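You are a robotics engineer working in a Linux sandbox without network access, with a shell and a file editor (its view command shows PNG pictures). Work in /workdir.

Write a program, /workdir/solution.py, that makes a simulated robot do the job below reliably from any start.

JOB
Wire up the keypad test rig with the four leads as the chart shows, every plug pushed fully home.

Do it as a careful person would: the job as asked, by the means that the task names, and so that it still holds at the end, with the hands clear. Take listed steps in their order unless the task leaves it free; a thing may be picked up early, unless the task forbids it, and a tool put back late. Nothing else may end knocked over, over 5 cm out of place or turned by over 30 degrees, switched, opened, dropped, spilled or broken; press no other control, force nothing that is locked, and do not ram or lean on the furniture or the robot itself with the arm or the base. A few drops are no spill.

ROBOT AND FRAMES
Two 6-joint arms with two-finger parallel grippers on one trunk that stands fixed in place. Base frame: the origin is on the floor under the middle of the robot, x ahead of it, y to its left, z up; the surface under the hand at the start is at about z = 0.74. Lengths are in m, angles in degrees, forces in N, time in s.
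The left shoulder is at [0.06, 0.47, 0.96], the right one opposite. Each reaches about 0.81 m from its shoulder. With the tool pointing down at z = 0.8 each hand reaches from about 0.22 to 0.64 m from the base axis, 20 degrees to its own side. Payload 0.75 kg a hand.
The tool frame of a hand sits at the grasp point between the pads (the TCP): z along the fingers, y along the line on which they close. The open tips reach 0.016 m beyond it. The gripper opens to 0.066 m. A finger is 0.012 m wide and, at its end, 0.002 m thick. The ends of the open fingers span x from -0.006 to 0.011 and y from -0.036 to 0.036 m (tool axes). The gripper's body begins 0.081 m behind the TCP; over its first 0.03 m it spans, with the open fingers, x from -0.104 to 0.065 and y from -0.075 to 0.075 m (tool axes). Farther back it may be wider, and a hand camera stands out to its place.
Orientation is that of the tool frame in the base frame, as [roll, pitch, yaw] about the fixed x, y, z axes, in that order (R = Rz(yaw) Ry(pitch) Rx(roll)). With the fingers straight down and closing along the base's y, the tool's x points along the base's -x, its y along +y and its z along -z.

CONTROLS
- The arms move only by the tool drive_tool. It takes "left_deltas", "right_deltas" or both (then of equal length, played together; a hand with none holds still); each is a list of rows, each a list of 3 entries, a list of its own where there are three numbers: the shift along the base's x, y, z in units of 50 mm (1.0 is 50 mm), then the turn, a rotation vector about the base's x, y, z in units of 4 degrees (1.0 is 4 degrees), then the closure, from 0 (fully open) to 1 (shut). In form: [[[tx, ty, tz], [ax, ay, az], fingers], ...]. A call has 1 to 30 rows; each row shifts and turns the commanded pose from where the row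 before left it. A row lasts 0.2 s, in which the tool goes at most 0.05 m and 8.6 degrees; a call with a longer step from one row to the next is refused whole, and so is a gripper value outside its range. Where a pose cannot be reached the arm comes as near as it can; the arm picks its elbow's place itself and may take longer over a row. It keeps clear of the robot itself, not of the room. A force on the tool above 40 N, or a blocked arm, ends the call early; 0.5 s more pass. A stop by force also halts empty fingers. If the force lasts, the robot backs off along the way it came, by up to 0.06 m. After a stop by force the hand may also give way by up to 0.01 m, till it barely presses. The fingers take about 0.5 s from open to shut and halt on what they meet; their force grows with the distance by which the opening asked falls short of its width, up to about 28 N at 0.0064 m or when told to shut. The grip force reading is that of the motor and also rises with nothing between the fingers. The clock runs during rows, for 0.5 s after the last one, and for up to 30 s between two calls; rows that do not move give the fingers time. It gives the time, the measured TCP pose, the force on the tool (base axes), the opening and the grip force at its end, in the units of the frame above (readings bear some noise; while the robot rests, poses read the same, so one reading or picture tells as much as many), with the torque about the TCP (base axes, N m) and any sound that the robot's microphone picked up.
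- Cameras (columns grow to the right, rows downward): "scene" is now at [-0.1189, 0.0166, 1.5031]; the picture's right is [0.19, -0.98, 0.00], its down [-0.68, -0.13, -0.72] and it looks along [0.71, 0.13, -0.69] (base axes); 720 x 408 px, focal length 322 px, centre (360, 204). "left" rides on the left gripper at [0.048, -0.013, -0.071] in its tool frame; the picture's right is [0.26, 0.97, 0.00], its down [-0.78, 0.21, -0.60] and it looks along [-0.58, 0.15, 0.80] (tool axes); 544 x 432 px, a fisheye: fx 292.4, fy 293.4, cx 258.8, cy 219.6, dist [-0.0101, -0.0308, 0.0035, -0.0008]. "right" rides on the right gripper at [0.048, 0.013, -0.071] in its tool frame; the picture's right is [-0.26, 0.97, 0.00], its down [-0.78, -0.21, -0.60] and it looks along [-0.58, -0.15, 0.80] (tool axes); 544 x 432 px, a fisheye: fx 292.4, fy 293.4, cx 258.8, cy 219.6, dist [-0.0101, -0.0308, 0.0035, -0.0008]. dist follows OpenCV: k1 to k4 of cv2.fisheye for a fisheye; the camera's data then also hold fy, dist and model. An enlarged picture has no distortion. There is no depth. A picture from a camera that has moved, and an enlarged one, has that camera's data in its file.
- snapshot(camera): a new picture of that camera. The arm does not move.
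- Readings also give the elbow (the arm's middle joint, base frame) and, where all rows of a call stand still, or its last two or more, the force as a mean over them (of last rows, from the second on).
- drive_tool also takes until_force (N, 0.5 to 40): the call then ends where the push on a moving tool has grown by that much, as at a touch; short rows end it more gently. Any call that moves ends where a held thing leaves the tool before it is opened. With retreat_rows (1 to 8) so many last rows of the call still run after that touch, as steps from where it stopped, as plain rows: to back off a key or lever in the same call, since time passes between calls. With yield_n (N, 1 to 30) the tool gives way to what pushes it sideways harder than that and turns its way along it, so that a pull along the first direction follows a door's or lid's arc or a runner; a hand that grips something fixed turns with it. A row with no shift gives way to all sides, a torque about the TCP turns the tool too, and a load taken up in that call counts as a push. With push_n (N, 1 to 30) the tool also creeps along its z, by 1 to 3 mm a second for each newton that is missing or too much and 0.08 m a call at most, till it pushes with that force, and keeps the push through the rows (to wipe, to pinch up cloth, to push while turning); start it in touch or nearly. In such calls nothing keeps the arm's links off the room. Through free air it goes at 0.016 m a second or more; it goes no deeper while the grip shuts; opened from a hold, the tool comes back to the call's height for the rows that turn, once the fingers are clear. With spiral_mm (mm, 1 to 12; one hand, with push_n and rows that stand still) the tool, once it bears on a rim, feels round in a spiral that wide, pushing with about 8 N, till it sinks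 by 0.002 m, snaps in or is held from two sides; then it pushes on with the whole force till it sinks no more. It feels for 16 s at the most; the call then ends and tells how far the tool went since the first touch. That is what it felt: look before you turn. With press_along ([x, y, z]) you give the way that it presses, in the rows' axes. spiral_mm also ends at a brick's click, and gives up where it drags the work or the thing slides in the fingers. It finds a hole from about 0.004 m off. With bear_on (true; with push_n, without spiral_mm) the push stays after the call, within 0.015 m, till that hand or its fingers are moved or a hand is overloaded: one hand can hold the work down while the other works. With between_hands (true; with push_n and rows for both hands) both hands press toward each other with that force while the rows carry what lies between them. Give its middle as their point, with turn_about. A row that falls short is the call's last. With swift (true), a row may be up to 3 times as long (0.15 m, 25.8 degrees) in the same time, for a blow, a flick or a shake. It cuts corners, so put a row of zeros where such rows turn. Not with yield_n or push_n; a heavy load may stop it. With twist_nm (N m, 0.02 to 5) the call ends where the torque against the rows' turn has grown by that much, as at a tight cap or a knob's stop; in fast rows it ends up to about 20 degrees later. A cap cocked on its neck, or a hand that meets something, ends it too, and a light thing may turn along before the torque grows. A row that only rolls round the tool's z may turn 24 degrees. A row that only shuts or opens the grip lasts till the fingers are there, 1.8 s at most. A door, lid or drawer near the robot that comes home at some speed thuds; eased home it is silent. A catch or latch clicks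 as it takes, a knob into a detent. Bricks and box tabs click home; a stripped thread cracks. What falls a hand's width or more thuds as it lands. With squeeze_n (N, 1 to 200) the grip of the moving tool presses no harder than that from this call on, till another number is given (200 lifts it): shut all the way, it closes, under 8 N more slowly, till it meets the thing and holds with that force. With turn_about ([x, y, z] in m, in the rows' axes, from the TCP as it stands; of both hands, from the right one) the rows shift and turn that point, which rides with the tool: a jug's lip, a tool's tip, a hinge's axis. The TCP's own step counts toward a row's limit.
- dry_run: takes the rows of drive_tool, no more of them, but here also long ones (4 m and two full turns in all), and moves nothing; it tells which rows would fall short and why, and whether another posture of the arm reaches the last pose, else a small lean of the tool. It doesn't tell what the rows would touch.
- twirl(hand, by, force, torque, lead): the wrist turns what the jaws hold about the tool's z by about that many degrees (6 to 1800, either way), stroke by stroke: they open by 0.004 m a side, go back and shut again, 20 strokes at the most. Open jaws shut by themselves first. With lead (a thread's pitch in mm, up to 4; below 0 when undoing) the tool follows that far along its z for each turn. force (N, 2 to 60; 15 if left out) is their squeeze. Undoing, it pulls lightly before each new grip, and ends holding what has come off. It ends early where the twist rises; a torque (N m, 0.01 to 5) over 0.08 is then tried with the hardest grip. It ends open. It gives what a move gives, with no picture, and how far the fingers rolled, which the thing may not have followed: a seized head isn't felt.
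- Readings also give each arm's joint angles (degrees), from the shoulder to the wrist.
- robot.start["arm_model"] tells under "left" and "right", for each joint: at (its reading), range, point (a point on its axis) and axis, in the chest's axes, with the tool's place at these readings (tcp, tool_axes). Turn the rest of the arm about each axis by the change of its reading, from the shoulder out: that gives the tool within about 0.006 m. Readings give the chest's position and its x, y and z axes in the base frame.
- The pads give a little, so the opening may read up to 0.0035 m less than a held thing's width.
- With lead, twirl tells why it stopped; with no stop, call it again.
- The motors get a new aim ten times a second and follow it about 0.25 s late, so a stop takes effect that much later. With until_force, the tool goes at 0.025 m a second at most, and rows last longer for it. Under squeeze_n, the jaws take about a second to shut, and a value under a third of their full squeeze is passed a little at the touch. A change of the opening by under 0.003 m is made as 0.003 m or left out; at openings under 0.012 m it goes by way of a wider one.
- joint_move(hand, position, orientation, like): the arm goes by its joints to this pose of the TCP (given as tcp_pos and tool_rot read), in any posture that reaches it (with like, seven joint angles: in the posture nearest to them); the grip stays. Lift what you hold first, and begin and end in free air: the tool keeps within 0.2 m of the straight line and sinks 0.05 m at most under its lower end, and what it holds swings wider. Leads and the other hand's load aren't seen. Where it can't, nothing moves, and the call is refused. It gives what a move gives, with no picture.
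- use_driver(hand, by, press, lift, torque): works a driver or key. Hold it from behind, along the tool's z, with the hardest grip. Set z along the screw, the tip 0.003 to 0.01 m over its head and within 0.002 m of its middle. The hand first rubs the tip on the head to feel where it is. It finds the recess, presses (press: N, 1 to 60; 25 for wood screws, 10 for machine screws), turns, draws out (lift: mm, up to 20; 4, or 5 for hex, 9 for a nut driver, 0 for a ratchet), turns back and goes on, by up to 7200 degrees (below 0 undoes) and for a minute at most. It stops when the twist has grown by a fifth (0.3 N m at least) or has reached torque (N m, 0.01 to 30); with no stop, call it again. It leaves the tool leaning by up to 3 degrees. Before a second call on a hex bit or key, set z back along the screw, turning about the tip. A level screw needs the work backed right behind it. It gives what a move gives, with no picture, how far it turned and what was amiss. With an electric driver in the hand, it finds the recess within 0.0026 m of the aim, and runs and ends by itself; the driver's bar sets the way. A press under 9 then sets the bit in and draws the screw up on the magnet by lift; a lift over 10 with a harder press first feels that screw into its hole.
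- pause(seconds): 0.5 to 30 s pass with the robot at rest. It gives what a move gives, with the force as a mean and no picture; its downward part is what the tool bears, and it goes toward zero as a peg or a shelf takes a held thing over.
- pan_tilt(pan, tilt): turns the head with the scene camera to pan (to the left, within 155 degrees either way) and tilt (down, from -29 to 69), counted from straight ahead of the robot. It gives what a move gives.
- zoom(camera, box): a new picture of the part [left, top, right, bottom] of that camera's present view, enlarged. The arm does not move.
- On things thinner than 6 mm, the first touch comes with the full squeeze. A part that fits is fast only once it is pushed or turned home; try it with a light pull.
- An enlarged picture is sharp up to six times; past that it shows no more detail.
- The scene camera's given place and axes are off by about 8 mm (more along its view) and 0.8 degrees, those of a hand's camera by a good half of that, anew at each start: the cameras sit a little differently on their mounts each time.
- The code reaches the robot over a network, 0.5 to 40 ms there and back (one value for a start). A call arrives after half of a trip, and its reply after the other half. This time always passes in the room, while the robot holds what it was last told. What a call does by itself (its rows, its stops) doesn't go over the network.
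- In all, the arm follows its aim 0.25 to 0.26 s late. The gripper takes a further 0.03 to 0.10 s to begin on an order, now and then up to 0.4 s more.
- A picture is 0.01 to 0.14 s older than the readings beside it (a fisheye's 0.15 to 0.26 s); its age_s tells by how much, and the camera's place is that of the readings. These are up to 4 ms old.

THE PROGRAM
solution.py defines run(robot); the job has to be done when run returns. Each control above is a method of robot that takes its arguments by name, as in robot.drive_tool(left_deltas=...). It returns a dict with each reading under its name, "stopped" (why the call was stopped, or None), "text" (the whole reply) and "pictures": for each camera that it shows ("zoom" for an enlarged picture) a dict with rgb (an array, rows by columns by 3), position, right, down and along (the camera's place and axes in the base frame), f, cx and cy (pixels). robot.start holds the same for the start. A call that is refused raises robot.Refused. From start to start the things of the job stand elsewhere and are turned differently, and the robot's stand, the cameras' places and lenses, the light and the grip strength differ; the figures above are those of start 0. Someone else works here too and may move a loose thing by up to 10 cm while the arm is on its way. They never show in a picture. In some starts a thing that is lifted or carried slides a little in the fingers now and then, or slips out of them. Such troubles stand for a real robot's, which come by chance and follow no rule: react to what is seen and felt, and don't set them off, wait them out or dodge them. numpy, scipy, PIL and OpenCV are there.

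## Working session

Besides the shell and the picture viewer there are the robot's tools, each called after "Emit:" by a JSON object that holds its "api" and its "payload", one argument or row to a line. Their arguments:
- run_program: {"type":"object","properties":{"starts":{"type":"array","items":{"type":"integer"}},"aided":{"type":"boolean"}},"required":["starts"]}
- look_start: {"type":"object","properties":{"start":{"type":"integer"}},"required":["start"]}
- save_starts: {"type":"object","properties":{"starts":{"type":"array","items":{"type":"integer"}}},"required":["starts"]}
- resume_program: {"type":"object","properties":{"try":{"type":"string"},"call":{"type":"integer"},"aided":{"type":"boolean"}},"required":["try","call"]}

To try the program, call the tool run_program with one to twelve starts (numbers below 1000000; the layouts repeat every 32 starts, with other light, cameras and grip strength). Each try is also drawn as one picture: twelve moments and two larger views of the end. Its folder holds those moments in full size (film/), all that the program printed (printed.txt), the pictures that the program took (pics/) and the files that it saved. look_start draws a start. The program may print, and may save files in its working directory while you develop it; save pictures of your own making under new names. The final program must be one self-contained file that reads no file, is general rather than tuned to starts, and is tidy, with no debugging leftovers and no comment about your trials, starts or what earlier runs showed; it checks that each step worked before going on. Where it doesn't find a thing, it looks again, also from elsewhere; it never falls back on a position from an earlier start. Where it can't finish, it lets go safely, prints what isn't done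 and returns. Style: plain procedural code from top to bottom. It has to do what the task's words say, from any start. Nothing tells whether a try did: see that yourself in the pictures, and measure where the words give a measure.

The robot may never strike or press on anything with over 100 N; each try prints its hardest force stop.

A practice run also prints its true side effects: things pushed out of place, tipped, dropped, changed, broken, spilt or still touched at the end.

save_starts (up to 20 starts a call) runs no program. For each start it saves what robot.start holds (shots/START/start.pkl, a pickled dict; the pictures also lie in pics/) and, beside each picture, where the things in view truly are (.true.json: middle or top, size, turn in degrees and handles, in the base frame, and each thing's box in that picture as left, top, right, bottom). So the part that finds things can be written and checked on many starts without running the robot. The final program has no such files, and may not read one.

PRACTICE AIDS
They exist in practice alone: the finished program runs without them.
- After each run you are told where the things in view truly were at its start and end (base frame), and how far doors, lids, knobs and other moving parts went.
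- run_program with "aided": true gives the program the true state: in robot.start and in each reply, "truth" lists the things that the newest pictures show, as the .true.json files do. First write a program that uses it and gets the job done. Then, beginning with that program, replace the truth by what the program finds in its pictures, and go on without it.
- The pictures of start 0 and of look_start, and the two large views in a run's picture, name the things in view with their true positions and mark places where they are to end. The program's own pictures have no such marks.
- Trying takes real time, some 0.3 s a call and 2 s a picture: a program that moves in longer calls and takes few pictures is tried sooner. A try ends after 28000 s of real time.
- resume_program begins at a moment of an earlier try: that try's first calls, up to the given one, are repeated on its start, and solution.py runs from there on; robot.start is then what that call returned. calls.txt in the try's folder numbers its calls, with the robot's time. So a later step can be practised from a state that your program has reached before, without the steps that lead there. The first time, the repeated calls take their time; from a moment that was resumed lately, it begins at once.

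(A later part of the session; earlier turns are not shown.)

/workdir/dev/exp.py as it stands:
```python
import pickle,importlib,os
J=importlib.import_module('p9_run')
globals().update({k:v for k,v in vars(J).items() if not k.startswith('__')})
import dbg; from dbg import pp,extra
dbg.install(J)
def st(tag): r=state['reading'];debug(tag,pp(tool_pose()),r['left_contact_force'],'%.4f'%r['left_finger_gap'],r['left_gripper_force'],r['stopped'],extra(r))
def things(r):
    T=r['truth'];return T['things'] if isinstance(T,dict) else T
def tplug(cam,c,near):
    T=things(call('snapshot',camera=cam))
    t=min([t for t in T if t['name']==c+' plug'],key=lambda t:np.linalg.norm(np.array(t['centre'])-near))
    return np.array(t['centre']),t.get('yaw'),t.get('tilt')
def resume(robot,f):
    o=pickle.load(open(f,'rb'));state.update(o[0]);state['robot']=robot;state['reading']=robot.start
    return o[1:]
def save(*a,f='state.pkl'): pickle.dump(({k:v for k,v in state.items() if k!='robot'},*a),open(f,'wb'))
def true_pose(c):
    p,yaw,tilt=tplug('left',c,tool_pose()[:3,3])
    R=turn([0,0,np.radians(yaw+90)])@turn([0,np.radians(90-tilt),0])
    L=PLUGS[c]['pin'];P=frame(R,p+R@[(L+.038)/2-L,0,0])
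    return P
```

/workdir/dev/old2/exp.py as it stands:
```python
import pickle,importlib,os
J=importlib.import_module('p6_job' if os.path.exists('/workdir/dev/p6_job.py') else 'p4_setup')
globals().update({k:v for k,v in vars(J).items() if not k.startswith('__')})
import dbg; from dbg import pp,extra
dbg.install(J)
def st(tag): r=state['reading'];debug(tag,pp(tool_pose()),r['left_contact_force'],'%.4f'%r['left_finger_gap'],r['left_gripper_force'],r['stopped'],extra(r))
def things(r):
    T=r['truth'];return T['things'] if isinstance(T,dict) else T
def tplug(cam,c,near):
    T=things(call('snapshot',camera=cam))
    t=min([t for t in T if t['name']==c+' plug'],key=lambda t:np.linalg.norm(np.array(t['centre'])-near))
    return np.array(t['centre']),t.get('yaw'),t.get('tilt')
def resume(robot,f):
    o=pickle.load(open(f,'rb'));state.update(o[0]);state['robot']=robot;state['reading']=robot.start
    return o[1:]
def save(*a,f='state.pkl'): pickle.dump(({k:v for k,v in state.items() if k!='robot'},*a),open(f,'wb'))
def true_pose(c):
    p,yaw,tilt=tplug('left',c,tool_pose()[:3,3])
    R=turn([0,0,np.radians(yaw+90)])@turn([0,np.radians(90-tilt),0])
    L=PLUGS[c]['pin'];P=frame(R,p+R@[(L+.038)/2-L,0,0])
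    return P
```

```bash
sed -n 1290,1700p /workdir/solution.py
```

```text
            return snapped
        astray = np.linalg.norm(tip[1:]) > 0.006 or tip[0] > PLUGS[colour]["pin"] + 0.007
        if snapped or astray or push > (most if tip[0] > least_depth else 11):
            break
    pushes = np.r_[push, [push + 3 * snapped] * 3, np.linspace(push, 0, 6), 0]
    reply = drive(np.diff([spring(held, newtons * AHEAD) for newtons in pushes], axis=0))
    return snapped or "heard: snap" in reply["text"]


def press_in(colour, name, held, target, least_depth):
    """Pushes till the plug snaps, once more if it sticks in the hole; tells whether it snapped."""
    for sway in PLUGS[colour]["sway"]:
        snapped = push_home(colour, name, held, target, least_depth, FIRM, sway)
        if snapped or not max(least_depth, 0.002) < tip_offset(colour, name, held)[0] < PLUGS[colour]["pin"] + 0.005:
            break
    return snapped


def leave_plug(colour):
    set_gap(grasp_gap(colour))
    pose = tool_pose()
    move(shifted(pose, -0.02 * pose[:3, 2]), shifted(pose, -0.07 * pose[:3, 2]), pace=0.01)


def plug_in(colour, name, held):
    """Carries the held plug to its socket and pushes it home; tells whether that worked."""
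    state["bias"], pin = local_bias(state["sockets"][name]), PLUGS[colour]["pin"]
    roll = least_roll(name, inverse(held))
    move(shifted(seat_pose(name, 0.08, roll) @ inverse(held), UP * (CARRY_HEIGHT - SOCKET_HEIGHT + 0.012)), pace=0.02)
    for attempt, target in enumerate(([0, 0.3], [0, 0.3], [0, 1.4], [0, -0.8], [1, 0.3], [-1, 0.3])):
        held = line_up(colour, name, held, roll)
        if held is None:
            break
        if press_in(colour, name, held, np.array(target) / 1000, pin - DETENT - 0.003 if attempt < 2 else 0):
            state["snapped"][name] = colour
            state["tried"] = [entry for entry in state["tried"] if entry[0] not in (colour, name)]
            leave_plug(colour)
            return True
        # A tip that met the box early tells what the camera can't: how far off the box is along the line of sight.
        early, ray = np.clip(tip_offset(colour, name, held)[0] + 0.001, -0.005, 0), line_of_sight(name)
        state["bias"] = shifted(state["bias"], early * ray / ray[0])
        for _ in range(12):
            depth = tip_offset(colour, name, held)[0]
            if depth > -0.02:
                move(seat_pose(name, pin - depth + 0.006, roll) @ inverse(held), pace=0.003)
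    move(shifted(tool_pose(), -0.04 * AHEAD), pace=0.01)
    return False


def push_again(colour, name, out):
    """Takes hold of a plug that stands out of its socket and pushes it home."""
    state["bias"], grasp = local_bias(state["sockets"][name]), grasp_pose(best_tilt(name))
    plug = seat_pose(name, out, least_roll(name, grasp))
    tool = plug @ grasp
    want_gap(grasp_gap(colour) + 0.004)
    move(shifted(tool, 0.03 * UP - 0.09 * tool[:3, 2]), pace=0.03)
    for back in (0.05, 0.035, 0.02, 0.02, 0.01, 0.0, 0.0):
        move(shifted(tool, -back * tool[:3, 2]), pace=0.006)
        if back > 0.015:
            seen, share, _ = see_plug(colour, plug, 0.04, [0.02, 0.03, 0.03, 0.005, 0.005, 0.005])
            if share > 0.5:
                state["bias"] = shifted(state["bias"], seen[:3, 3] - plug[:3, 3])
    set_gap(0)
    if holds(colour):
        most = FIRM if out > LOOSE else 9
        push_home(colour, name, inverse(tool_pose()) @ plug, np.zeros(2), 0, most, PLUGS[colour]["sway"][0])
    leave_plug(colour)


MOST_STEPS = 45
POOR = 9  # a step that costs more is done only when a closer look finds no better one


def check_plugs():
    """Parks the hand and sees which of the plugs that snapped in are still there; gives how far each stands out."""
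    park()
    if not state["snapped"]:
        return {}
    picture = boxes_picture(state["rig_in_head"])
    outs = {name: stands_out(picture, name, colour) for name, colour in state["snapped"].items()}
    state["seated"] = {name: colour for name, colour in state["snapped"].items() if outs[name] is not None}
    return {name: outs[name] for name in state["seated"]}


def survey_from_head():
    """Gives, for each colour, where the bench map shows its lead."""
    rig = state["rig_in_head"]
    view = bench_map([close_up("scene", apply(rig, [-0.165, y, -0.04]), 0.175) for y in (-0.18, 0.29)], rig)
    scores = lead_scores(view, state["bench"]["scene"])
    state["room"] = clearance(np.max(list(scores.values()), axis=0) > 0.3)
    state["edge"] = near_edge(view, state["bench"]["scene"])
    return scores


def survey_from_hand(heading):
    """The same for a part of the bench from the left hand's camera, which also sees behind the robot's platform."""
    use_hand("left")
    state["bias"] = local_bias([0, 0.1, 0])
    want_gap(OPEN_GAP)
    travel(frame(aim(heading, 0), [0.28, 0.25, 0.95]), pace=0.04)
    view = bench_map([call("snapshot", camera="left")["pictures"]["left"]], inverse(hand_camera()))
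    return lead_scores(view, state["bench"]["left"])


def inward(point, most):
    """A shift of at most so much from a point toward the free middle of the bench."""
    return AHEAD * np.clip(BENCH_MIDDLE - point[0], -most, most)


def touch_down():
    """Lowers the hand till it bears on the bench; tells whether nothing else stopped it."""
    for _ in range(4):
        height = read_pose()[2, 3]
        if drive(rest(7), push_n=5, press_along=[0, 0, -1])["stopped"]:
            return False
        if height - read_pose()[2, 3] < 0.0015:
            break
    return True


def let_go(gap):
    """Opens the fingers where they are and lifts them clear."""
    set_gap(gap)
    pose = tool_pose()
    move(shifted(pose, 0.02 * UP), shifted(pose, inward(pose[:3, 3], 0.025) + 0.07 * UP))


def lay_flat(colour):
    """Leans the hand, which has a plug on its edge, so far to one side that the plug falls flat when it is let go."""
    pose = tool_pose()
    plan = plan_lean(colour, pose, obstacles())
    if plan:
        side, tool = plan
        note(colour, side, pose)
        # The plug goes the last stretch tip first, so that its cable trails straight behind it.
        lifted = shifted(pose, inward(pose[:3, 3], 0.012) + 0.06 * UP)
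        move(lifted, shifted(tool, 0.06 * UP + 0.03 * tool[:3, 0]), pace=0.015)
        for height in (0.015, 0.004, 0.0):
            move(shifted(tool, height * (UP + tool[:3, 0])), pace=0.008)
        set_gap(0.02)
        upright = frame(aim(aim_angles(tool)[0], 0), tool[:3, 3] + 0.07 * UP)
        move(shifted(tool, 0.008 * UP - 0.03 * tool[:3, 2]), upright, pace=0.01)


def pick_plug(colour, plug, grasp):
    """Takes a plug that lies on the bench and lifts it; gives its pose in the tool's frame, or None."""
    state["bias"] = local_bias(plug[:3, 3])
    gap, away, tool = grasp_gap(colour), inward(plug[:3, 3], 0.035), plug @ grasp
    want_gap(0.045)
    move(shifted(tool, away + UP * (TRAVEL_Z - tool[2, 3])), pace=0.04)
    for aside, height, half, leeway in ((1, 0.055, 0.06, 0.04), (1 / 3, 0.03, 0.04, 0.015), (0, 0.019, 0.035, 0.01)):
        if not move(shifted(tool, aside * away + height * UP)):
            return None
        seen, share, _ = see_plug(colour, plug, half, [0.1, 0.06, 0.15, 0.02, 0.02, 0.02], (0, 90, 45, -45))
        if share < 0.45 or np.linalg.norm(difference(plug, seen)[:3]) > leeway:
            note(colour, "unseen", plug)
            return None
        plug, tool = seen, suited_grasp(colour, seen, grasp)
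        if tool is None:
            return None
        want_gap(gap + 0.004)
    want_gap(gap)
    for _ in range(2):
        move(shifted(tool, 0.016 * UP), pace=0.01)
    if not (move(shifted(tool, 0.004 * UP), pace=0.004) and touch_down()):
        return None
    set_gap(0)
    if not holds(colour):
        if holds_on_edge(colour):
            lay_flat(colour)
        return None
    pose = tool_pose()
    move(shifted(pose, 0.025 * UP), shifted(pose, away + CARRY_HEIGHT * UP), pace=0.015)
    return see_held(colour, inverse(grasp_pose(aim_angles(grasp)[1])))[0]


def put_down():
    """Lays what the fingers may hold on the free middle of the bench and lets go."""
    pose = tool_pose()
    if state["closure"] == 1 and finger_gap() > 0.004 and pose[2, 3] > 0.035 - SOCKET_HEIGHT:
        aside = max(pose[1, 3], 0.0) if state["hand"] == "left" else min(pose[1, 3], -0.2)
        spot = [BENCH_MIDDLE, aside, 0.03 - SOCKET_HEIGHT]
        move(shifted(pose, inward(pose[:3, 3], 0.04)), frame(aim(*aim_angles(pose)[:2]), spot), pace=0.015)
        touch_down()
    let_go(0.031)


def pull_toward(goal, force):
    """Leads the hand toward a pose with no more than this pull, so that it stops where the lead is caught."""
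    for _ in range(9):
        way = difference(read_pose(), as_read(goal, state["bias"]))
        distance = np.linalg.norm(way[:3])
        if distance < 0.015:
            return
        rows = min(int(distance / 0.004), 20)
        turning = np.r_[0, 0, 0, way[3:] * min(1.0, 0.06 / distance) / rows]
        reply = drive([turning] * rows, push_n=force, press_along=unit(way[:3]).tolist())
        left = np.linalg.norm(difference(tool_pose(), goal)[:3])
        if reply["stopped"] or left > distance - min(distance / 4, 0.015):
            return


def connect(colour, plug, grasp, name, draw):
    """Takes a plug from the bench to its socket, by way of a pose that draws the lead's other plug into the open."""
    held = pick_plug(colour, plug, grasp)
    if well_held(held) and draw is not None:
        pull_toward(frame(tool_pose()[:3, :3], draw[:3, 3]), 6)
    if not (well_held(held) and holds(colour) and plug_in(colour, name, held)):
        put_down()


def see_cable(colour, guess):
    """The pose of a piece of cable, set right across its length by the hand's camera; None if it isn't there."""
    pose = inverse(hand_camera()) @ guess
    picture = close_up(state["hand"], pose[:3, 3], 0.05)
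    along, across = np.mgrid[-12:13, -35:36] * 0.001
    view = sample(picture["rgb"], project(picture, apply(pose, np.stack([along, across, 0 * along], -1))))
    score = colour_score(view, state["bench"][state["hand"]], colour)
    score = cv2.GaussianBlur(score, (0, 0), 1.2) - 3 * np.abs(across)
    found = score.max(1) > 0.25
    if found.sum() < 12:
        return None
    slope, offset = theilslopes(across[0, score.argmax(1)][found], along[found, 0])[:2]
    return nudged(guess, [0, 0, np.clip(np.arctan(slope), -0.2, 0.2), 0, offset, 0])


def pinch_cable(colour, lying, grasp, gap):
    """Sets the fingers on the bench astride a piece of cable and shuts them; tells whether they have it."""
    state["bias"] = local_bias(lying[:3, 3])
    cable, away = shifted(lying, -0.006 * UP), inward(lying[:3, 3], 0.025)
    want_gap(gap + 0.008)
    above = shifted(cable @ grasp, away)
    move(shifted(above, UP * (TRAVEL_Z - above[2, 3])), pace=0.04)
    for shift in (away + 0.045 * UP, away / 3 + 0.024 * UP):
        cable = see_cable(colour, cable) if move(shifted(cable @ grasp, shift)) else None
        if cable is None:
            return False
        want_gap(gap)
    for _ in range(3):
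        for _ in range(2):
            move(shifted(cable @ grasp, 0.012 * UP), pace=0.01)
        if not touch_down():
            return False
        lowest = min(apply(tool_pose(), hand_points(gap))[:, 2])
        cable = see_cable(colour, shifted(cable, UP * (lowest + 0.002 - cable[2, 3])))
        if cable is None:
            return False
        aside = (inverse(cable) @ tool_pose() @ inverse(grasp))[1, 3]
        if abs(aside) < 0.004:
            break
        move(shifted(tool_pose(), 0.02 * UP), pace=0.01)
    else:
        return False
    set_gap(0.013)
    touch_down()
    drive([wind_up([0, 0, -5, 0, 0, 0]) - np.r_[0.008 * abs(grasp[2, 1]) * UP, 0, 0, 0]])
    set_gap(0)
    if state["reading"]["stopped"]:  # a stop halts the fingers too
        set_gap(0)
    pose = tool_pose()
    for height in (0.006, 0.013):  # a cable that crosses another may stand off the bench
        if finger_gap() <= 0.0012:
            set_gap(0.013)
            for _ in range(2):
                move(shifted(pose, height * UP), pace=0.01)
            set_gap(0)
    return 0.0012 < finger_gap() < 0.006


def tug(colour, cable, grasp, gap, goal, *high):
    """Takes a lead by its cable and draws it, by way of any high poses, to where its plug lies free."""
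    if pinch_cable(colour, cable, grasp, gap):
        pose = tool_pose()
        if move(shifted(pose, inward(pose[:3, 3], 0.012) + 0.03 * UP), pace=0.012) and finger_gap() < 0.0047:
            for place in (*high, shifted(goal, UP * (pose[2, 3] + 0.03 - goal[2, 3]))):
                pull_toward(place, min(5 + 2 * tried(colour, "tug"), 15))
            move(shifted(tool_pose(), -0.012 * UP), pace=0.012)
        touch_down()
    let_go(CABLE_GAP)


def lead_steps(colour, scores, plugs, brink, blocks):
    """What can be done for a lead now, each as (cost, hand, action, the action's details)."""
    free = [name for name in state["wiring"][colour] if name not in state["seated"]]
    fenced = fenced_off(colour, scores)
    others = np.maximum(fenced, np.max([scores[other] for other in PLUGS if other != colour], axis=0) > 0.3)
    for other in PLUGS:
        for plug in plugs[other] if other != colour else []:
            others = np.maximum(others, footprint(plug, -BODY, PLUGS[other]["pin"], 0.005))
    clutter = np.max([others] + [footprint(plug, -BODY, PLUGS[colour]["pin"], 0.005) for plug in plugs[colour]], axis=0)
    room = clearance(others)
    use_hand(state["hand_for"][free[-1]])
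    awkward = abs(least_roll(free[-1], grasp_pose(26))) > 25
    # Seated plugs would hem in the loose ones that lie just before them.
    hindrance = 3 * sum(plugs[other][0][0, 3] > -0.12 and -0.02 < plugs[other][0][1, 3] - SOCKETS[name] < 0.08
                        for name in free for other in PLUGS if other != colour and plugs[other])
    steps = []
    for hand in sorted({"left", *state["hand_for"].values()}) if brink is not None else []:
        use_hand(hand)
        hauling = plan_haul(colour, brink, scores[colour], clutter, room, blocks)
        if hauling:  # this comes before all else, lest the lead slide off the bench
            steps.append((hauling[0] - 45 + 5 * tried(colour, "tug"), hand, tug, hauling[1:]))
    for index, plug in enumerate(plugs[colour]):
        name = free[-1] if awkward else free[index]
        own = (scores[colour] > 0.3) * (1 - footprint(plug, -0.055, 0.02, PLUGS[colour]["half"][0] + 0.004))
        use_hand(state["hand_for"][name])
        out_of_turn = 5 * index * (state["hand"] == "left")
        plan = plan_grasp(colour, plug, best_tilt(name), np.maximum(others, own), blocks)
        trouble = POOR
        if plan:
            linking = covered(fenced, plug, [-BODY, -BODY / 2], [0.0])
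            trouble = plan[0] + 4 * tried(colour, "connect", plug) + 15 * linking
            later, draw = (POOR if len(free) == 2 else 0), None
            if len(plugs[colour]) == 2:
                later, draw = plan_draw(colour, name, plug, plan[1], plugs[colour][1 - index], room, blocks)
                later = min(later / 2, 5) + hindrance + out_of_turn
            steps.append((trouble + later, state["hand"], connect, (plug, plan[1], name, draw)))
        for hand in sorted({"left", state["hand"]}) if trouble > 3.5 else []:
            use_hand(hand)
            tugging = plan_tug(colour, name, plug, scores[colour], clutter, room, blocks)
            if tugging:
                urgent = len(free) == 2 and index == 0 and not plan
                cost = tugging[0] / 2 + (-3 if urgent else 4.5) + out_of_turn + 2 * tried(colour, "tug")
                steps.append((cost + 20 * (brink is not None), hand, tug, tugging[1:]))
    return steps


def next_step(scores):
    """The best thing to do now, as (rank, cost, colour, hand, action, details)."""
    blocks, steps, plugs, doubts, brinks = obstacles(), [], {}, {}, {}
    for colour, ends in state["wiring"].items():
        count = sum(name not in state["seated"] for name in ends)
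        found = [(30 * max(0.85 - quality, 0) + 3 * tried(colour, "unseen", plug) - quality / 100, plug)
                 for plug, quality in (find_plugs(scores, colour) if count else [])]
        found = sorted(found, key=lambda entry: entry[0])[:count]
        plugs[colour] = sorted((plug for _, plug in found), key=lambda plug: -plug[1, 3])
        doubts[colour] = max((doubt for doubt, _ in found), default=0)
        missing = sum(doubt < 5 for doubt, _ in found) < count
        brinks[colour] = find_brink(scores[colour], state["edge"]) if missing else None
    for colour in PLUGS:
        if plugs[colour] or brinks[colour] is not None:
            # First comes a lead that the others must not link with, then a begun one, then those near the boxes.
            begun = colour in state["seated"].values() or tried(colour, "tug") or not plugs[colour]
            wait = -2 if begun else -40 * np.mean([plug[0, 3] for plug in plugs[colour]])
            wait += tried(colour, "connect") + doubts[colour]
            wait -= 15 * all(side_of(colour, other) for other in PLUGS if other != colour)
            steps += [(cost + wait, cost + doubts[colour], colour, *step)
                      for cost, *step in lead_steps(colour, scores, plugs, brinks[colour], blocks)]
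    return min(steps, key=lambda step: step[0], default=(np.inf, np.inf, None, None, None, None))


def wire_up():
    """Looks, does the best step and looks again till all is wired; gives how far each seated plug stands out."""
    outs = check_plugs()
    for _ in range(MOST_STEPS):
        all_in = len(outs) == 2 * len(PLUGS)
        loose = [name for name, out in outs.items() if (out > LOOSE and tried(name, "push") < 3)
                 or (all_in and out > PLUGS[state["seated"][name]]["play"] and not tried(name, "push"))]
        if loose:
            name = loose[0]
            note(name, "push", seat_pose(name, outs[name], 0))
            use_hand(state["hand_for"][name])
            push_again(state["seated"][name], name, outs[name])
        elif all_in:
            break
        else:
            step = next_step(survey_from_head())
            for heading in (90, -90, 0):
                if step[1] > POOR:
                    step = min(step, next_step(survey_from_hand(heading)), key=lambda step: step[0])
            colour, hand, action, details = step[2:]
            if hand != "left":
                use_hand("left")
                park()
            if action is None:
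                return check_plugs()
            use_hand(hand)
            note(colour, action.__name__, details[0])
            action(colour, *details)
        outs = check_plugs()
    return outs


def run(robot):
    try:
        if not begin(robot):
            print("Not done: the boxes or the chart could not be made out, so nothing is wired.")
            return
        outs = wire_up()
    except robot.Refused as refusal:
        print("Stopped, since the robot refused a call:", refusal)
        outs = {}
        with contextlib.suppress(robot.Refused):
            if state["closure"] == 1:
                put_down()
            outs = check_plugs()
    for colour, ends in state.get("wiring", {}).items():
        for name in ends:
            if outs.get(name, np.inf) > LOOSE:
                print(f"Not done: the {colour} lead is not home in {name}.")
```

Emit:
{"api": "run_program", "payload": {
  "starts": [224,225,227,229,231,233,236,239,243,245,249,253],
  "aided": false
}}

```text
start 224: the program ran to its end; ended at 760 s after 551 calls; force stops 1, the hardest at 40 N; side effects: none; picture: runs/085_start224/film.png
truly, at the start (base frame, m): red lead middle [0.485, 0.048, 0.743]; red plug middle [0.476, 0.23, 0.746], turned 3.0 degrees; red plug middle [0.493, -0.133, 0.746], turned -177.0 degrees; yellow lead middle [0.424, 0.209, 0.743]; yellow plug middle [0.448, 0.446, 0.746], turned -6.0 degrees; yellow plug middle [0.4, -0.028, 0.746], turned 175.0 degrees; green lead middle [0.333, 0.155, 0.743]; green plug middle [0.329, 0.394, 0.746], turned 1.0 degrees; green plug middle [0.336, -0.084, 0.746], turned -179.0 degrees; blue lead middle [0.388, 0.122, 0.742]; blue plug middle [0.386, 0.396, 0.746], turned 0.0 degrees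; blue plug middle [0.39, -0.151, 0.746], turned -179.0 degrees
truly, at the end (base frame, m): red lead middle [0.42, -0.04, 0.769]; red plug middle [0.51, -0.013, 0.786], turned -92.0 degrees; red plug middle [0.511, -0.104, 0.785], turned -90.0 degrees; yellow lead middle [0.391, 0.22, 0.761]; yellow plug middle [0.512, 0.289, 0.785], turned -90.0 degrees; yellow plug middle [0.512, 0.143, 0.785], turned -90.0 degrees; green lead middle [0.397, 0.147, 0.762]; green plug middle [0.513, 0.237, 0.785], turned -90.0 degrees; green plug middle [0.513, 0.039, 0.785], turned -90.0 degrees; blue lead middle [0.39, 0.246, 0.757]; blue plug middle [0.512, 0.393, 0.784], turned -90.0 degrees; blue plug middle [0.512, 0.091, 0.784], turned -90.0 degrees; top frame middle [0.46, -0.442, 0.761], turned -90.0 degrees; green membrane middle [0.46, -0.53, 0.757], turned -90.0 degrees; parts rest middle [0.46, -0.53, 0.748], turned -90.0 degrees; blue dome sheet middle [0.46, -0.618, 0.759], turned -90.0 degrees

start 225: the program ran to its end; ended at 655 s after 491 calls; force stops 0; side effects: none; picture: runs/085_start225/film.png
truly, at the start (base frame, m): red lead middle [0.481, 0.034, 0.743]; red plug middle [0.464, 0.215, 0.746], turned 5.0 degrees; red plug middle [0.498, -0.147, 0.746], turned -175.0 degrees; yellow lead middle [0.432, 0.084, 0.743]; yellow plug middle [0.402, 0.321, 0.746], turned 7.0 degrees; yellow plug middle [0.463, -0.152, 0.746], turned -173.0 degrees; green lead middle [0.339, 0.101, 0.743]; green plug middle [0.332, 0.34, 0.746], turned 2.0 degrees; green plug middle [0.346, -0.138, 0.746], turned -178.0 degrees; blue lead middle [0.32, 0.206, 0.742]; blue plug middle [0.321, 0.48, 0.746], turned 0.0 degrees; blue plug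 middle [0.317, -0.067, 0.746], turned 180.0 degrees
truly, at the end (base frame, m): red lead middle [0.425, -0.026, 0.778]; red plug middle [0.51, -0.012, 0.785], turned -92.0 degrees; red plug middle [0.511, -0.104, 0.785], turned -91.0 degrees; yellow lead middle [0.391, 0.209, 0.762]; yellow plug middle [0.512, 0.289, 0.785], turned -90.0 degrees; yellow plug middle [0.512, 0.143, 0.785], turned -90.0 degrees; green lead middle [0.41, 0.172, 0.762]; green plug middle [0.513, 0.237, 0.785], turned -90.0 degrees; green plug middle [0.513, 0.039, 0.785], turned -88.0 degrees; blue lead middle [0.39, 0.242, 0.757]; blue plug middle [0.512, 0.393, 0.785], turned -90.0 degrees; blue plug middle [0.512, 0.091, 0.784], turned -90.0 degrees; top frame middle [0.46, -0.442, 0.761], turned -90.0 degrees; green membrane middle [0.46, -0.53, 0.757], turned -90.0 degrees; parts rest middle [0.46, -0.53, 0.748], turned -90.0 degrees; blue dome sheet middle [0.46, -0.618, 0.759], turned -90.0 degrees

start 227: the program ran to its end; ended at 623 s after 465 calls; force stops 0; side effects: none; picture: runs/085_start227/film.png
truly, at the start (base frame, m): red lead middle [0.402, 0.269, 0.743]; red plug middle [0.395, 0.45, 0.746], turned 5.0 degrees; red plug middle [0.414, 0.088, 0.746], turned -170.0 degrees; yellow lead middle [0.422, 0.134, 0.743]; yellow plug middle [0.436, 0.372, 0.746], turned -4.0 degrees; yellow plug middle [0.41, -0.104, 0.746], turned 177.0 degrees; green lead middle [0.375, 0.142, 0.743]; green plug middle [0.372, 0.381, 0.746], turned 1.0 degrees; green plug middle [0.378, -0.097, 0.746], turned -179.0 degrees; blue lead middle [0.262, 0.185, 0.742]; blue plug middle [0.261, 0.459, 0.746], turned 0.0 degrees; blue plug middle [0.263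, -0.088, 0.746], turned -180.0 degrees; top frame middle [0.41, -0.342, 0.761], turned -90.0 degrees
truly, at the end (base frame, m): red lead middle [0.391, 0.001, 0.77]; red plug middle [0.461, 0.087, 0.785], turned -90.0 degrees; red plug middle [0.461, -0.004, 0.785], turned -91.0 degrees; yellow lead middle [0.346, 0.34, 0.763]; yellow plug middle [0.462, 0.39, 0.785], turned -93.0 degrees; yellow plug middle [0.462, 0.243, 0.785], turned -90.0 degrees; green lead middle [0.346, 0.243, 0.76]; green plug middle [0.463, 0.337, 0.785], turned -90.0 degrees; green plug middle [0.463, 0.139, 0.785], turned -89.0 degrees; blue lead middle [0.339, 0.344, 0.761]; blue plug middle [0.462, 0.493, 0.785], turned -90.0 degrees; blue plug middle [0.462, 0.191, 0.785], turned -90.0 degrees; top frame middle [0.41, -0.342, 0.761], turned -90.0 degrees; green membrane middle [0.41, -0.43, 0.757], turned -90.0 degrees; parts rest middle [0.41, -0.43, 0.748], turned -90.0 degrees; blue dome sheet middle [0.41, -0.518, 0.759], turned -90.0 degrees

start 229: the program ran to its end; ended at 618 s after 471 calls; force stops 0; side effects: none; picture: runs/085_start229/film.png
truly, at the start (base frame, m): red lead middle [0.416, 0.028, 0.743]; red plug middle [0.432, 0.209, 0.746], turned -5.0 degrees; red plug middle [0.401, -0.153, 0.746], turned 175.0 degrees; yellow lead middle [0.476, 0.072, 0.743]; yellow plug middle [0.49, 0.31, 0.746], turned -3.0 degrees; yellow plug middle [0.462, -0.166, 0.746], turned 177.0 degrees; green lead middle [0.364, 0.091, 0.743]; green plug middle [0.373, 0.33, 0.746], turned -2.0 degrees; green plug middle [0.356, -0.148, 0.746], turned 178.0 degrees; blue lead middle [0.281, 0.093, 0.742]; blue plug middle [0.264, 0.366, 0.746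], turned 3.0 degrees; blue plug middle [0.297, -0.18, 0.746], turned -177.0 degrees
truly, at the end (base frame, m): red lead middle [0.415, -0.055, 0.765]; red plug middle [0.511, -0.013, 0.784], turned -91.0 degrees; red plug middle [0.511, -0.104, 0.785], turned -90.0 degrees; yellow lead middle [0.393, 0.2, 0.761]; yellow plug middle [0.512, 0.289, 0.785], turned -90.0 degrees; yellow plug middle [0.512, 0.143, 0.785], turned -90.0 degrees; green lead middle [0.405, 0.168, 0.762]; green plug middle [0.513, 0.237, 0.785], turned -90.0 degrees; green plug middle [0.513, 0.039, 0.785], turned -88.0 degrees; blue lead middle [0.388, 0.242, 0.76]; blue plug middle [0.512, 0.393, 0.784], turned -90.0 degrees; blue plug middle [0.512, 0.091, 0.784], turned -90.0 degrees; top frame middle [0.46, -0.442, 0.761], turned -90.0 degrees; green membrane middle [0.46, -0.53, 0.757], turned -90.0 degrees; parts rest middle [0.46, -0.53, 0.748], turned -90.0 degrees; blue dome sheet middle [0.46, -0.618, 0.759], turned -90.0 degrees

start 231: the program ran to its end; ended at 694 s after 497 calls; force stops 1, the hardest at 40 N; side effects: none; picture: runs/085_start231/film.png
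truly, at the start (base frame, m): red lead middle [0.426, 0.088, 0.745]; red plug middle [0.406, 0.268, 0.746], turned 14.0 degrees; red plug middle [0.408, -0.09, 0.746], turned 166.0 degrees; yellow lead middle [0.394, 0.12, 0.743]; yellow plug middle [0.435, 0.354, 0.746], turned -5.0 degrees; yellow plug middle [0.365, -0.115, 0.746], turned 179.0 degrees; green lead middle [0.34, 0.111, 0.743]; green plug middle [0.384, 0.346, 0.746], turned -11.0 degrees; green plug middle [0.295, -0.124, 0.746], turned 169.0 degrees; blue lead middle [0.279, 0.27, 0.742]; blue plug middle [0.282, 0.544, 0.746], turned -1.0 degrees; blue plug middle [0.276, -0.003, 0.746], turned 179.0 degrees; wiring chart middle [0.762, 0.148, 0.99], turned -91.0 degrees
truly, at the end (base frame, m): red lead middle [0.413, -0.039, 0.814]; red plug middle [0.461, 0.037, 0.785], turned -90.0 degrees; red plug middle [0.461, -0.053, 0.784], turned 88.0 degrees; yellow lead middle [0.344, 0.244, 0.762]; yellow plug middle [0.462, 0.339, 0.785], turned -90.0 degrees; yellow plug middle [0.462, 0.193, 0.785], turned -89.0 degrees; green lead middle [0.353, 0.209, 0.761]; green plug middle [0.463, 0.287, 0.785], turned -90.0 degrees; green plug middle [0.463, 0.089, 0.785], turned -89.0 degrees; blue lead middle [0.338, 0.293, 0.76]; blue plug middle [0.462, 0.443, 0.784], turned -90.0 degrees; blue plug middle [0.462, 0.141, 0.784], turned -90.0 degrees; top frame middle [0.41, -0.392, 0.761], turned -90.0 degrees; green membrane middle [0.41, -0.48, 0.757], turned -90.0 degrees; parts rest middle [0.41, -0.48, 0.748], turned -90.0 degrees; blue dome sheet middle [0.41, -0.568, 0.759], turned -90.0 degrees

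start 233: the program ran to its end; ended at 1677 s after 1416 calls; force stops 10, the hardest at 50 N; side effects: none; picture: runs/085_start233/film.png
truly, at the start (base frame, m): red lead middle [0.427, 0.087, 0.743]; red plug middle [0.405, 0.268, 0.746], turned 7.0 degrees; red plug middle [0.449, -0.093, 0.746], turned -173.0 degrees; yellow lead middle [0.335, -0.015, 0.743]; yellow plug middle [0.334, 0.223, 0.746], turned 0.0 degrees; yellow plug middle [0.335, -0.254, 0.746], turned -180.0 degrees; green lead middle [0.378, 0.141, 0.743]; green plug middle [0.349, 0.378, 0.746], turned 7.0 degrees; green plug middle [0.408, -0.096, 0.746], turned -173.0 degrees; blue lead middle [0.284, 0.14, 0.742]; blue plug middle [0.311, 0.412, 0.746], turned -6.0 degrees; blue plug middle [0.255, -0.132, 0.746], turned 174.0 degrees
truly, at the end (base frame, m): red lead middle [0.366, -0.05, 0.764]; red plug middle [0.46, -0.103, 0.785], turned -92.0 degrees; red plug middle [0.461, -0.013, 0.785], turned -91.0 degrees; yellow lead middle [0.336, 0.195, 0.75]; yellow plug middle [0.369, 0.407, 0.746], turned -52.0 degrees; yellow plug middle [0.345, -0.038, 0.746], turned -178.0 degrees; green lead middle [0.347, 0.157, 0.762]; green plug middle [0.462, 0.237, 0.785], turned -90.0 degrees; green plug middle [0.463, 0.039, 0.785], turned -87.0 degrees; blue lead middle [0.359, 0.269, 0.762]; blue plug middle [0.462, 0.393, 0.785], turned -90.0 degrees; blue plug middle [0.462, 0.091, 0.785], turned -91.0 degrees; top frame middle [0.41, -0.442, 0.761], turned -90.0 degrees; green membrane middle [0.41, -0.53, 0.757], turned -90.0 degrees; parts rest middle [0.41, -0.53, 0.748], turned -90.0 degrees; blue dome sheet middle [0.41, -0.618, 0.759], turned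 -90.0 degrees
Not done: the yellow lead is not home in C.
Not done: the yellow lead is not home in ROWS.

start 236: the program ran to its end; ended at 629 s after 470 calls; force stops 0; side effects: none; picture: runs/085_start236/film.png
truly, at the start (base frame, m): red lead middle [0.415, -0.013, 0.743]; red plug middle [0.392, 0.167, 0.746], turned 13.0 degrees; red plug middle [0.415, -0.194, 0.746], turned 178.0 degrees; yellow lead middle [0.37, 0.017, 0.743]; yellow plug middle [0.389, 0.255, 0.746], turned -6.0 degrees; yellow plug middle [0.35, -0.221, 0.746], turned 175.0 degrees; green lead middle [0.443, 0.025, 0.743]; green plug middle [0.423, 0.263, 0.746], turned 6.0 degrees; green plug middle [0.463, -0.213, 0.746], turned -175.0 degrees; blue lead middle [0.332, 0.172, 0.742]; blue plug middle [0.376, 0.442, 0.746], turned -9.0 degrees; blue plug middle [0.287, -0.098, 0.746], turned 171.0 degrees
truly, at the end (base frame, m): red lead middle [0.415, -0.052, 0.766]; red plug middle [0.51, -0.012, 0.785], turned -94.0 degrees; red plug middle [0.511, -0.104, 0.785], turned -90.0 degrees; yellow lead middle [0.394, 0.234, 0.763]; yellow plug middle [0.512, 0.289, 0.785], turned -91.0 degrees; yellow plug middle [0.513, 0.143, 0.785], turned -90.0 degrees; green lead middle [0.397, 0.144, 0.76]; green plug middle [0.513, 0.237, 0.785], turned -90.0 degrees; green plug middle [0.513, 0.039, 0.785], turned -90.0 degrees; blue lead middle [0.392, 0.25, 0.758]; blue plug middle [0.512, 0.393, 0.785], turned -90.0 degrees; blue plug middle [0.512, 0.091, 0.785], turned -90.0 degrees; top frame middle [0.46, -0.442, 0.761], turned -90.0 degrees; green membrane middle [0.46, -0.53, 0.757], turned -90.0 degrees; parts rest middle [0.46, -0.53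, 0.748], turned -90.0 degrees; blue dome sheet middle [0.46, -0.618, 0.759], turned -90.0 degrees

start 239: the program ran to its end; ended at 647 s after 484 calls; force stops 0; side effects: none; picture: runs/085_start239/film.png
truly, at the start (base frame, m): red lead middle [0.491, 0.059, 0.743]; red plug middle [0.503, 0.24, 0.746], turned -7.0 degrees; red plug middle [0.495, -0.123, 0.746], turned -176.0 degrees; yellow lead middle [0.385, 0.192, 0.743]; yellow plug middle [0.37, 0.43, 0.746], turned 3.0 degrees; yellow plug middle [0.399, -0.046, 0.746], turned -177.0 degrees; green lead middle [0.447, 0.074, 0.743]; green plug middle [0.484, 0.31, 0.746], turned -8.0 degrees; green plug middle [0.411, -0.162, 0.746], turned 171.0 degrees; blue lead middle [0.342, 0.228, 0.742]; blue plug middle [0.35, 0.501, 0.746], turned -2.0 degrees; blue plug middle [0.333, -0.046, 0.746], turned 178.0 degrees
truly, at the end (base frame, m): red lead middle [0.462, -0.097, 0.777]; red plug middle [0.51, -0.012, 0.785], turned -92.0 degrees; red plug middle [0.511, -0.104, 0.785], turned 90.0 degrees; yellow lead middle [0.391, 0.221, 0.762]; yellow plug middle [0.512, 0.289, 0.785], turned -91.0 degrees; yellow plug middle [0.512, 0.143, 0.784], turned -90.0 degrees; green lead middle [0.398, 0.151, 0.76]; green plug middle [0.513, 0.237, 0.785], turned -90.0 degrees; green plug middle [0.513, 0.039, 0.785], turned -91.0 degrees; blue lead middle [0.389, 0.244, 0.758]; blue plug middle [0.512, 0.393, 0.784], turned -90.0 degrees; blue plug middle [0.512, 0.091, 0.784], turned -90.0 degrees; top frame middle [0.46, -0.442, 0.761], turned -90.0 degrees; green membrane middle [0.46, -0.53, 0.757], turned -90.0 degrees; parts rest middle [0.46, -0.53, 0.748],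 turned -90.0 degrees; blue dome sheet middle [0.46, -0.618, 0.759], turned -90.0 degrees

start 243: the program ran to its end; ended at 899 s after 630 calls; force stops 0; side effects: none; picture: runs/085_start243/film.png
truly, at the start (base frame, m): red lead middle [0.462, -0.006, 0.743]; red plug middle [0.458, 0.176, 0.746], turned 1.0 degrees; red plug middle [0.465, -0.187, 0.746], turned -179.0 degrees; yellow lead middle [0.495, 0.187, 0.743]; yellow plug middle [0.484, 0.425, 0.746], turned 0.0 degrees; yellow plug middle [0.509, -0.051, 0.746], turned -176.0 degrees; green lead middle [0.313, 0.021, 0.732]; green plug middle [0.207, 0.108, 0.603], turned 108.0 degrees; green plug middle [0.486, -0.126, 0.746], turned -130.0 degrees; blue lead middle [0.315, 0.202, 0.742]; blue plug middle [0.313, 0.476, 0.746], turned 0.0 degrees; blue plug middle [0.316, -0.071, 0.746], turned -180.0 degrees
truly, at the end (base frame, m): red lead middle [0.415, -0.055, 0.767]; red plug middle [0.511, -0.013, 0.785], turned -90.0 degrees; red plug middle [0.511, -0.104, 0.785], turned -90.0 degrees; yellow lead middle [0.393, 0.199, 0.762]; yellow plug middle [0.512, 0.289, 0.785], turned -90.0 degrees; yellow plug middle [0.512, 0.143, 0.785], turned -90.0 degrees; green lead middle [0.418, 0.175, 0.767]; green plug middle [0.513, 0.237, 0.785], turned -90.0 degrees; green plug middle [0.513, 0.039, 0.785], turned -90.0 degrees; blue lead middle [0.388, 0.243, 0.761]; blue plug middle [0.512, 0.393, 0.784], turned -90.0 degrees; blue plug middle [0.512, 0.091, 0.784], turned -90.0 degrees; top frame middle [0.46, -0.442, 0.761], turned -90.0 degrees; green membrane middle [0.46, -0.53, 0.757], turned -90.0 degrees; parts rest middle [0.46, -0.53, 0.748],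 turned -90.0 degrees; blue dome sheet middle [0.46, -0.618, 0.759], turned -90.0 degrees

start 245: the program ran to its end; ended at 653 s after 488 calls; force stops 0; side effects: none; picture: runs/085_start245/film.png
truly, at the start (base frame, m): red lead middle [0.45, 0.118, 0.743]; red plug middle [0.462, 0.3, 0.746], turned -4.0 degrees; red plug middle [0.437, -0.063, 0.746], turned 176.0 degrees; yellow lead middle [0.372, 0.051, 0.743]; yellow plug middle [0.393, 0.289, 0.746], turned -5.0 degrees; yellow plug middle [0.351, -0.186, 0.746], turned 175.0 degrees; green lead middle [0.35, 0.227, 0.743]; green plug middle [0.336, 0.466, 0.746], turned 4.0 degrees; green plug middle [0.343, -0.011, 0.746], turned 170.0 degrees; blue lead middle [0.307, 0.085, 0.742]; blue plug middle [0.311, 0.358, 0.746], turned -1.0 degrees; blue plug middle [0.301, -0.189, 0.746], turned 179.0 degrees
truly, at the end (base frame, m): red lead middle [0.415, -0.005, 0.767]; red plug middle [0.51, -0.053, 0.784], turned -92.0 degrees; red plug middle [0.511, 0.037, 0.785], turned -90.0 degrees; yellow lead middle [0.392, 0.262, 0.761]; yellow plug middle [0.512, 0.339, 0.785], turned -90.0 degrees; yellow plug middle [0.512, 0.193, 0.785], turned -90.0 degrees; green lead middle [0.411, 0.224, 0.762]; green plug middle [0.513, 0.287, 0.785], turned -90.0 degrees; green plug middle [0.513, 0.089, 0.785], turned -89.0 degrees; blue lead middle [0.387, 0.293, 0.763]; blue plug middle [0.512, 0.141, 0.785], turned -90.0 degrees; blue plug middle [0.512, 0.443, 0.785], turned -90.0 degrees; top frame middle [0.46, -0.392, 0.761], turned -90.0 degrees; green membrane middle [0.46, -0.48, 0.757], turned -90.0 degrees; parts rest middle [0.46, -0.48, 0.748], turned -90.0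 degrees; blue dome sheet middle [0.46, -0.568, 0.759], turned -90.0 degrees

start 249: the program ran to its end; ended at 701 s after 519 calls; force stops 0; side effects: none; picture: runs/085_start249/film.png
truly, at the start (base frame, m): red lead middle [0.432, 0.234, 0.744]; red plug middle [0.41, 0.414, 0.746], turned 12.0 degrees; red plug middle [0.442, 0.053, 0.746], turned -177.0 degrees; yellow lead middle [0.407, 0.282, 0.743]; yellow plug middle [0.458, 0.514, 0.746], turned -14.0 degrees; yellow plug middle [0.34, 0.055, 0.746], turned 165.0 degrees; green lead middle [0.38, 0.181, 0.746]; green plug middle [0.371, 0.419, 0.746], turned -180.0 degrees; green plug middle [0.394, -0.057, 0.746], turned 1.0 degrees; blue lead middle [0.304, 0.106, 0.742]; blue plug middle [0.265, 0.377, 0.746], turned 8.0 degrees; blue plug middle [0.341, -0.165, 0.746], turned -172.0 degrees; wiring chart middle [0.762, 0.151, 0.99], turned -90.0 degrees; top frame middle [0.41, -0.392, 0.761], turned -90.0 degrees
truly, at the end (base frame, m): red lead middle [0.398, -0.05, 0.772]; red plug middle [0.461, 0.037, 0.785], turned -90.0 degrees; red plug middle [0.46, -0.053, 0.785], turned -24.0 degrees; yellow lead middle [0.347, 0.274, 0.761]; yellow plug middle [0.462, 0.339, 0.785], turned -90.0 degrees; yellow plug middle [0.462, 0.193, 0.785], turned -90.0 degrees; green lead middle [0.345, 0.194, 0.764]; green plug middle [0.463, 0.287, 0.785], turned 90.0 degrees; green plug middle [0.463, 0.089, 0.785], turned 90.0 degrees; blue lead middle [0.339, 0.291, 0.758]; blue plug middle [0.462, 0.443, 0.785], turned -90.0 degrees; blue plug middle [0.462, 0.141, 0.784], turned -90.0 degrees; top frame middle [0.41, -0.392, 0.761], turned -90.0 degrees; green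 membrane middle [0.41, -0.48, 0.757], turned -90.0 degrees; parts rest middle [0.41, -0.48, 0.748], turned -90.0 degrees; blue dome sheet middle [0.41, -0.568, 0.759], turned -90.0 degrees

start 253: the program ran to its end; ended at 710 s after 515 calls; force stops 0; side effects: none; picture: runs/085_start253/film.png
truly, at the start (base frame, m): red lead middle [0.452, 0.1, 0.743]; red plug middle [0.476, 0.28, 0.746], turned -4.0 degrees; red plug middle [0.42, -0.079, 0.746], turned 170.0 degrees; yellow lead middle [0.492, 0.186, 0.743]; yellow plug middle [0.499, 0.424, 0.746], turned -2.0 degrees; yellow plug middle [0.485, -0.053, 0.746], turned 178.0 degrees; green lead middle [0.352, 0.2, 0.743]; green plug middle [0.36, 0.438, 0.746], turned 0.0 degrees; green plug middle [0.355, -0.036, 0.746], turned -167.0 degrees; blue lead middle [0.384, -0.003, 0.742]; blue plug middle [0.326, 0.254, 0.746], turned -7.0 degrees; blue plug middle [0.444, -0.265, 0.746], turned -167.0 degrees
truly, at the end (base frame, m): red lead middle [0.415, -0.051, 0.768]; red plug middle [0.51, -0.012, 0.785], turned 80.0 degrees; red plug middle [0.511, -0.104, 0.785], turned -90.0 degrees; yellow lead middle [0.396, 0.233, 0.76]; yellow plug middle [0.512, 0.289, 0.785], turned -90.0 degrees; yellow plug middle [0.512, 0.143, 0.785], turned -89.0 degrees; green lead middle [0.4, 0.153, 0.761]; green plug middle [0.513, 0.237, 0.785], turned -90.0 degrees; green plug middle [0.513, 0.039, 0.785], turned -89.0 degrees; blue lead middle [0.388, 0.247, 0.759]; blue plug middle [0.512, 0.393, 0.785], turned -88.0 degrees; blue plug middle [0.512, 0.091, 0.785], turned -90.0 degrees; top frame middle [0.46, -0.442, 0.761], turned -90.0 degrees; green membrane middle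 [0.46, -0.53, 0.757], turned -90.0 degrees; parts rest middle [0.46, -0.53, 0.748], turned -90.0 degrees; blue dome sheet middle [0.46, -0.618, 0.759], turned -90.0 degrees
```

```bash
cd /workdir/runs/085_start233; ls | head; cat printed.txt; ls pics | wc -l; ls film; head -c 1500 calls.txt; grep -n -i "stop" calls.txt | head -40; cat /workdir/dev/devsol.py; cat /workdir/dev/dbg.py | head -80
```

```text
calls.txt
film
film.png
pics
printed.txt
solution.py
Not done: the yellow lead is not home in C.
Not done: the yellow lead is not home in ROWS.
842
00_0s.png
01_40s.png
02_98s.png
03_158s.png
04_247s.png
05_386s.png
06_592s.png
07_731s.png
08_901s.png
09_1109s.png
10_1367s.png
11_1677s.png
1 3.2 s drive_tool
2 5.9 s drive_tool
3 7.1 s pan_tilt
4 7.2 s snapshot
5 7.3 s zoom
6 7.3 s zoom
7 7.3 s zoom
8 8.0 s zoom
9 8.2 s zoom
10 10.3 s drive_tool
11 10.4 s zoom
12 12.8 s drive_tool
13 12.8 s zoom
14 14.6 s drive_tool
15 14.6 s zoom
16 16.7 s drive_tool
17 16.8 s zoom
18 18.3 s drive_tool
19 18.3 s zoom
20 20.8 s drive_tool
21 20.8 s zoom
22 22.4 s drive_tool
23 22.4 s zoom
24 24.5 s drive_tool
25 24.5 s zoom
26 26.2 s drive_tool
27 26.2 s zoom
28 27.9 s drive_tool
29 27.9 s zoom
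30 29.6 s drive_tool
31 29.6 s zoom
32 31.4 s drive_tool
33 31.4 s zoom
34 33.1 s drive_tool
35 33.1 s zoom
36 34.8 s drive_tool
37 34.8 s zoom
38 36.4 s drive_tool
39 36.5 s zoom
40 38.6 s drive_tool
41 38.6 s zoom
42 40.4 s drive_tool
43 40.4 s zoom
44 42.7 s drive_tool
45 47.1 s drive_tool
46 47.1 s zoom
47 47.1 s zoom
48 55.5 s drive_tool
49 57.2 s drive_tool
50 57.2 s zoom
51 58.7 s drive_tool
52 58.7 s zoom
53 59.9 s drive_tool
54 60.0 s zoom
55 61.2 s drive_tool
56 62.3 s drive_tool
57 63.8 s drive_tool
58 65.7 s drive_tool
59 67.7 s drive_tool
60 69.0 s drive_tool
61 71.3 s drive_tool
62 71.3 s zoom
63 76.0 s drive_tool
64 80.5 s drive_tool
65 85.0 s drive_tool
66 88.5 s drive_tool
67 90.7 s drive_tool
68 92.0 s drive_tool
69 98.5 s drive_tool
70 99.4 s drive_tool
71 101.8 s drive_tool
72 103.1 s drive_tool
73 103.1 s zoom
74 104.5 s drive_tool
75 105.8 s drive_tool
76 107.0 s drive_tool
77 107.0 s zoom
78 108.2 s drive_tool
79 109.3 s drive_tool
80 110.5 s drive_tool
81 110.5 s zimport sys; sys.path.insert(0,'/workdir/dev')
from exp import *
import sys,pickle,numpy as np,cv2
from PIL import Image
np.set_printoptions(precision=1,suppress=True,linewidth=200)
def install(J):
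    import viz
    viz.V=J
    n=[0];log=open('log.txt','w')
    def true_tip(c,name,fresh):
        if 'truth' not in J.state: return None
        if fresh: J.close_up(J.state['hand'],J.apply(J.state['mount'],[0,0,0.008]),0.045)
        T=J.state['truth'];T=T['things'] if isinstance(T,dict) else T
        r=J.state['rig0'];S=np.array([.5255 if r[0,3]>.503 else .4755,min((.065,.115,.165),key=lambda y:abs(y-r[1,3]))+J.SOCKETS[name],.785])
        P=[t for t in T if t['name']==c+' plug']
        if not P: return None
        t=min(P,key=lambda t:np.linalg.norm(np.array(t['centre'])-S))
        yaw=(t.get('yaw',0)+90+90)%180-90
        R=J.turn([0,0,np.radians(yaw)])@J.turn([0,np.radians(90-t.get('tilt',90)),0])
        return np.r_[(np.array(t['centre'])+R@[(J.PLUGS[c]['pin']+.038)/2,0,0]-S)*1000,yaw,t.get('tilt',90)]
    def debug(*a,show=None,map=None,keep=None,tip=None,socket=None,save=None,**k):
        tag='';a=list(a)
        if show is not None:
            p,what,pose=show;n[0]+=1;tag='#%03d'%n[0]
            if isinstance(what,str): im=viz.draw(p,what,pose)
            else:
                im=p['rgb'].copy()
                for q in J.project(p,J.apply(pose,what)): cv2.circle(im,(int(q[0]),int(q[1])),3,(0,255,255),-1)
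            cv2.putText(im,tag,(5,22),0,.8,(255,255,255),2)
            Image.fromarray(im).save('d%03d.jpg'%n[0],quality=88)
            pickle.dump((dict(p),what,pose,dict(J.state['bench']),J.state['mount']),open('d%03d.pkl'%n[0],'wb'))
        if map is not None:
            n[0]+=1;tag='#%03d'%n[0];Image.fromarray(map).save('m%03d.png'%n[0])
            pickle.dump(({k:v for k,v in J.state.items() if k not in('robot','lens')}|{'lens':J.state['lens']},),open('s%03d.pkl'%n[0],'wb'))
            a.append('call %d'%J.state.get('calls',0))
        if save is not None:
            c=J.state.get('calls',0);a.append('call %d'%c)
            pickle.dump(({k:v for k,v in J.state.items() if k!='robot'},*save),open('c%03d.pkl'%c,'wb'))
        if keep is not None:
            pickle.dump((keep,true_tip(keep[3],keep[2],False)),open('k%03d.pkl'%n[0],'wb'))
        if tip is not None: a+=['TRUE',true_tip(tip,socket,'miss' not in a[0])]
        line=' '.join(['%6.1f'%J.state['reading']['t'],tag]+['%.2f'%x if isinstance(x,float) else str(x) for x in a])
        print(line,file=log,flush=True)
    J.HOOK[0]=debug
    return debug
def pp(T):
    from scipy.spatial.transform import Rotation
    return '%s mm %s deg'%(T[:3,3]*1000,Rotation.from_matrix(T[:3,:3]).as_euler('xyz',degrees=True))
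def extra(r):
    return [l for l in r['text'].split('\n') if not l.startswith(('left_','right_','t:','chest','head pan','left joints','right joints','truth'))]
```

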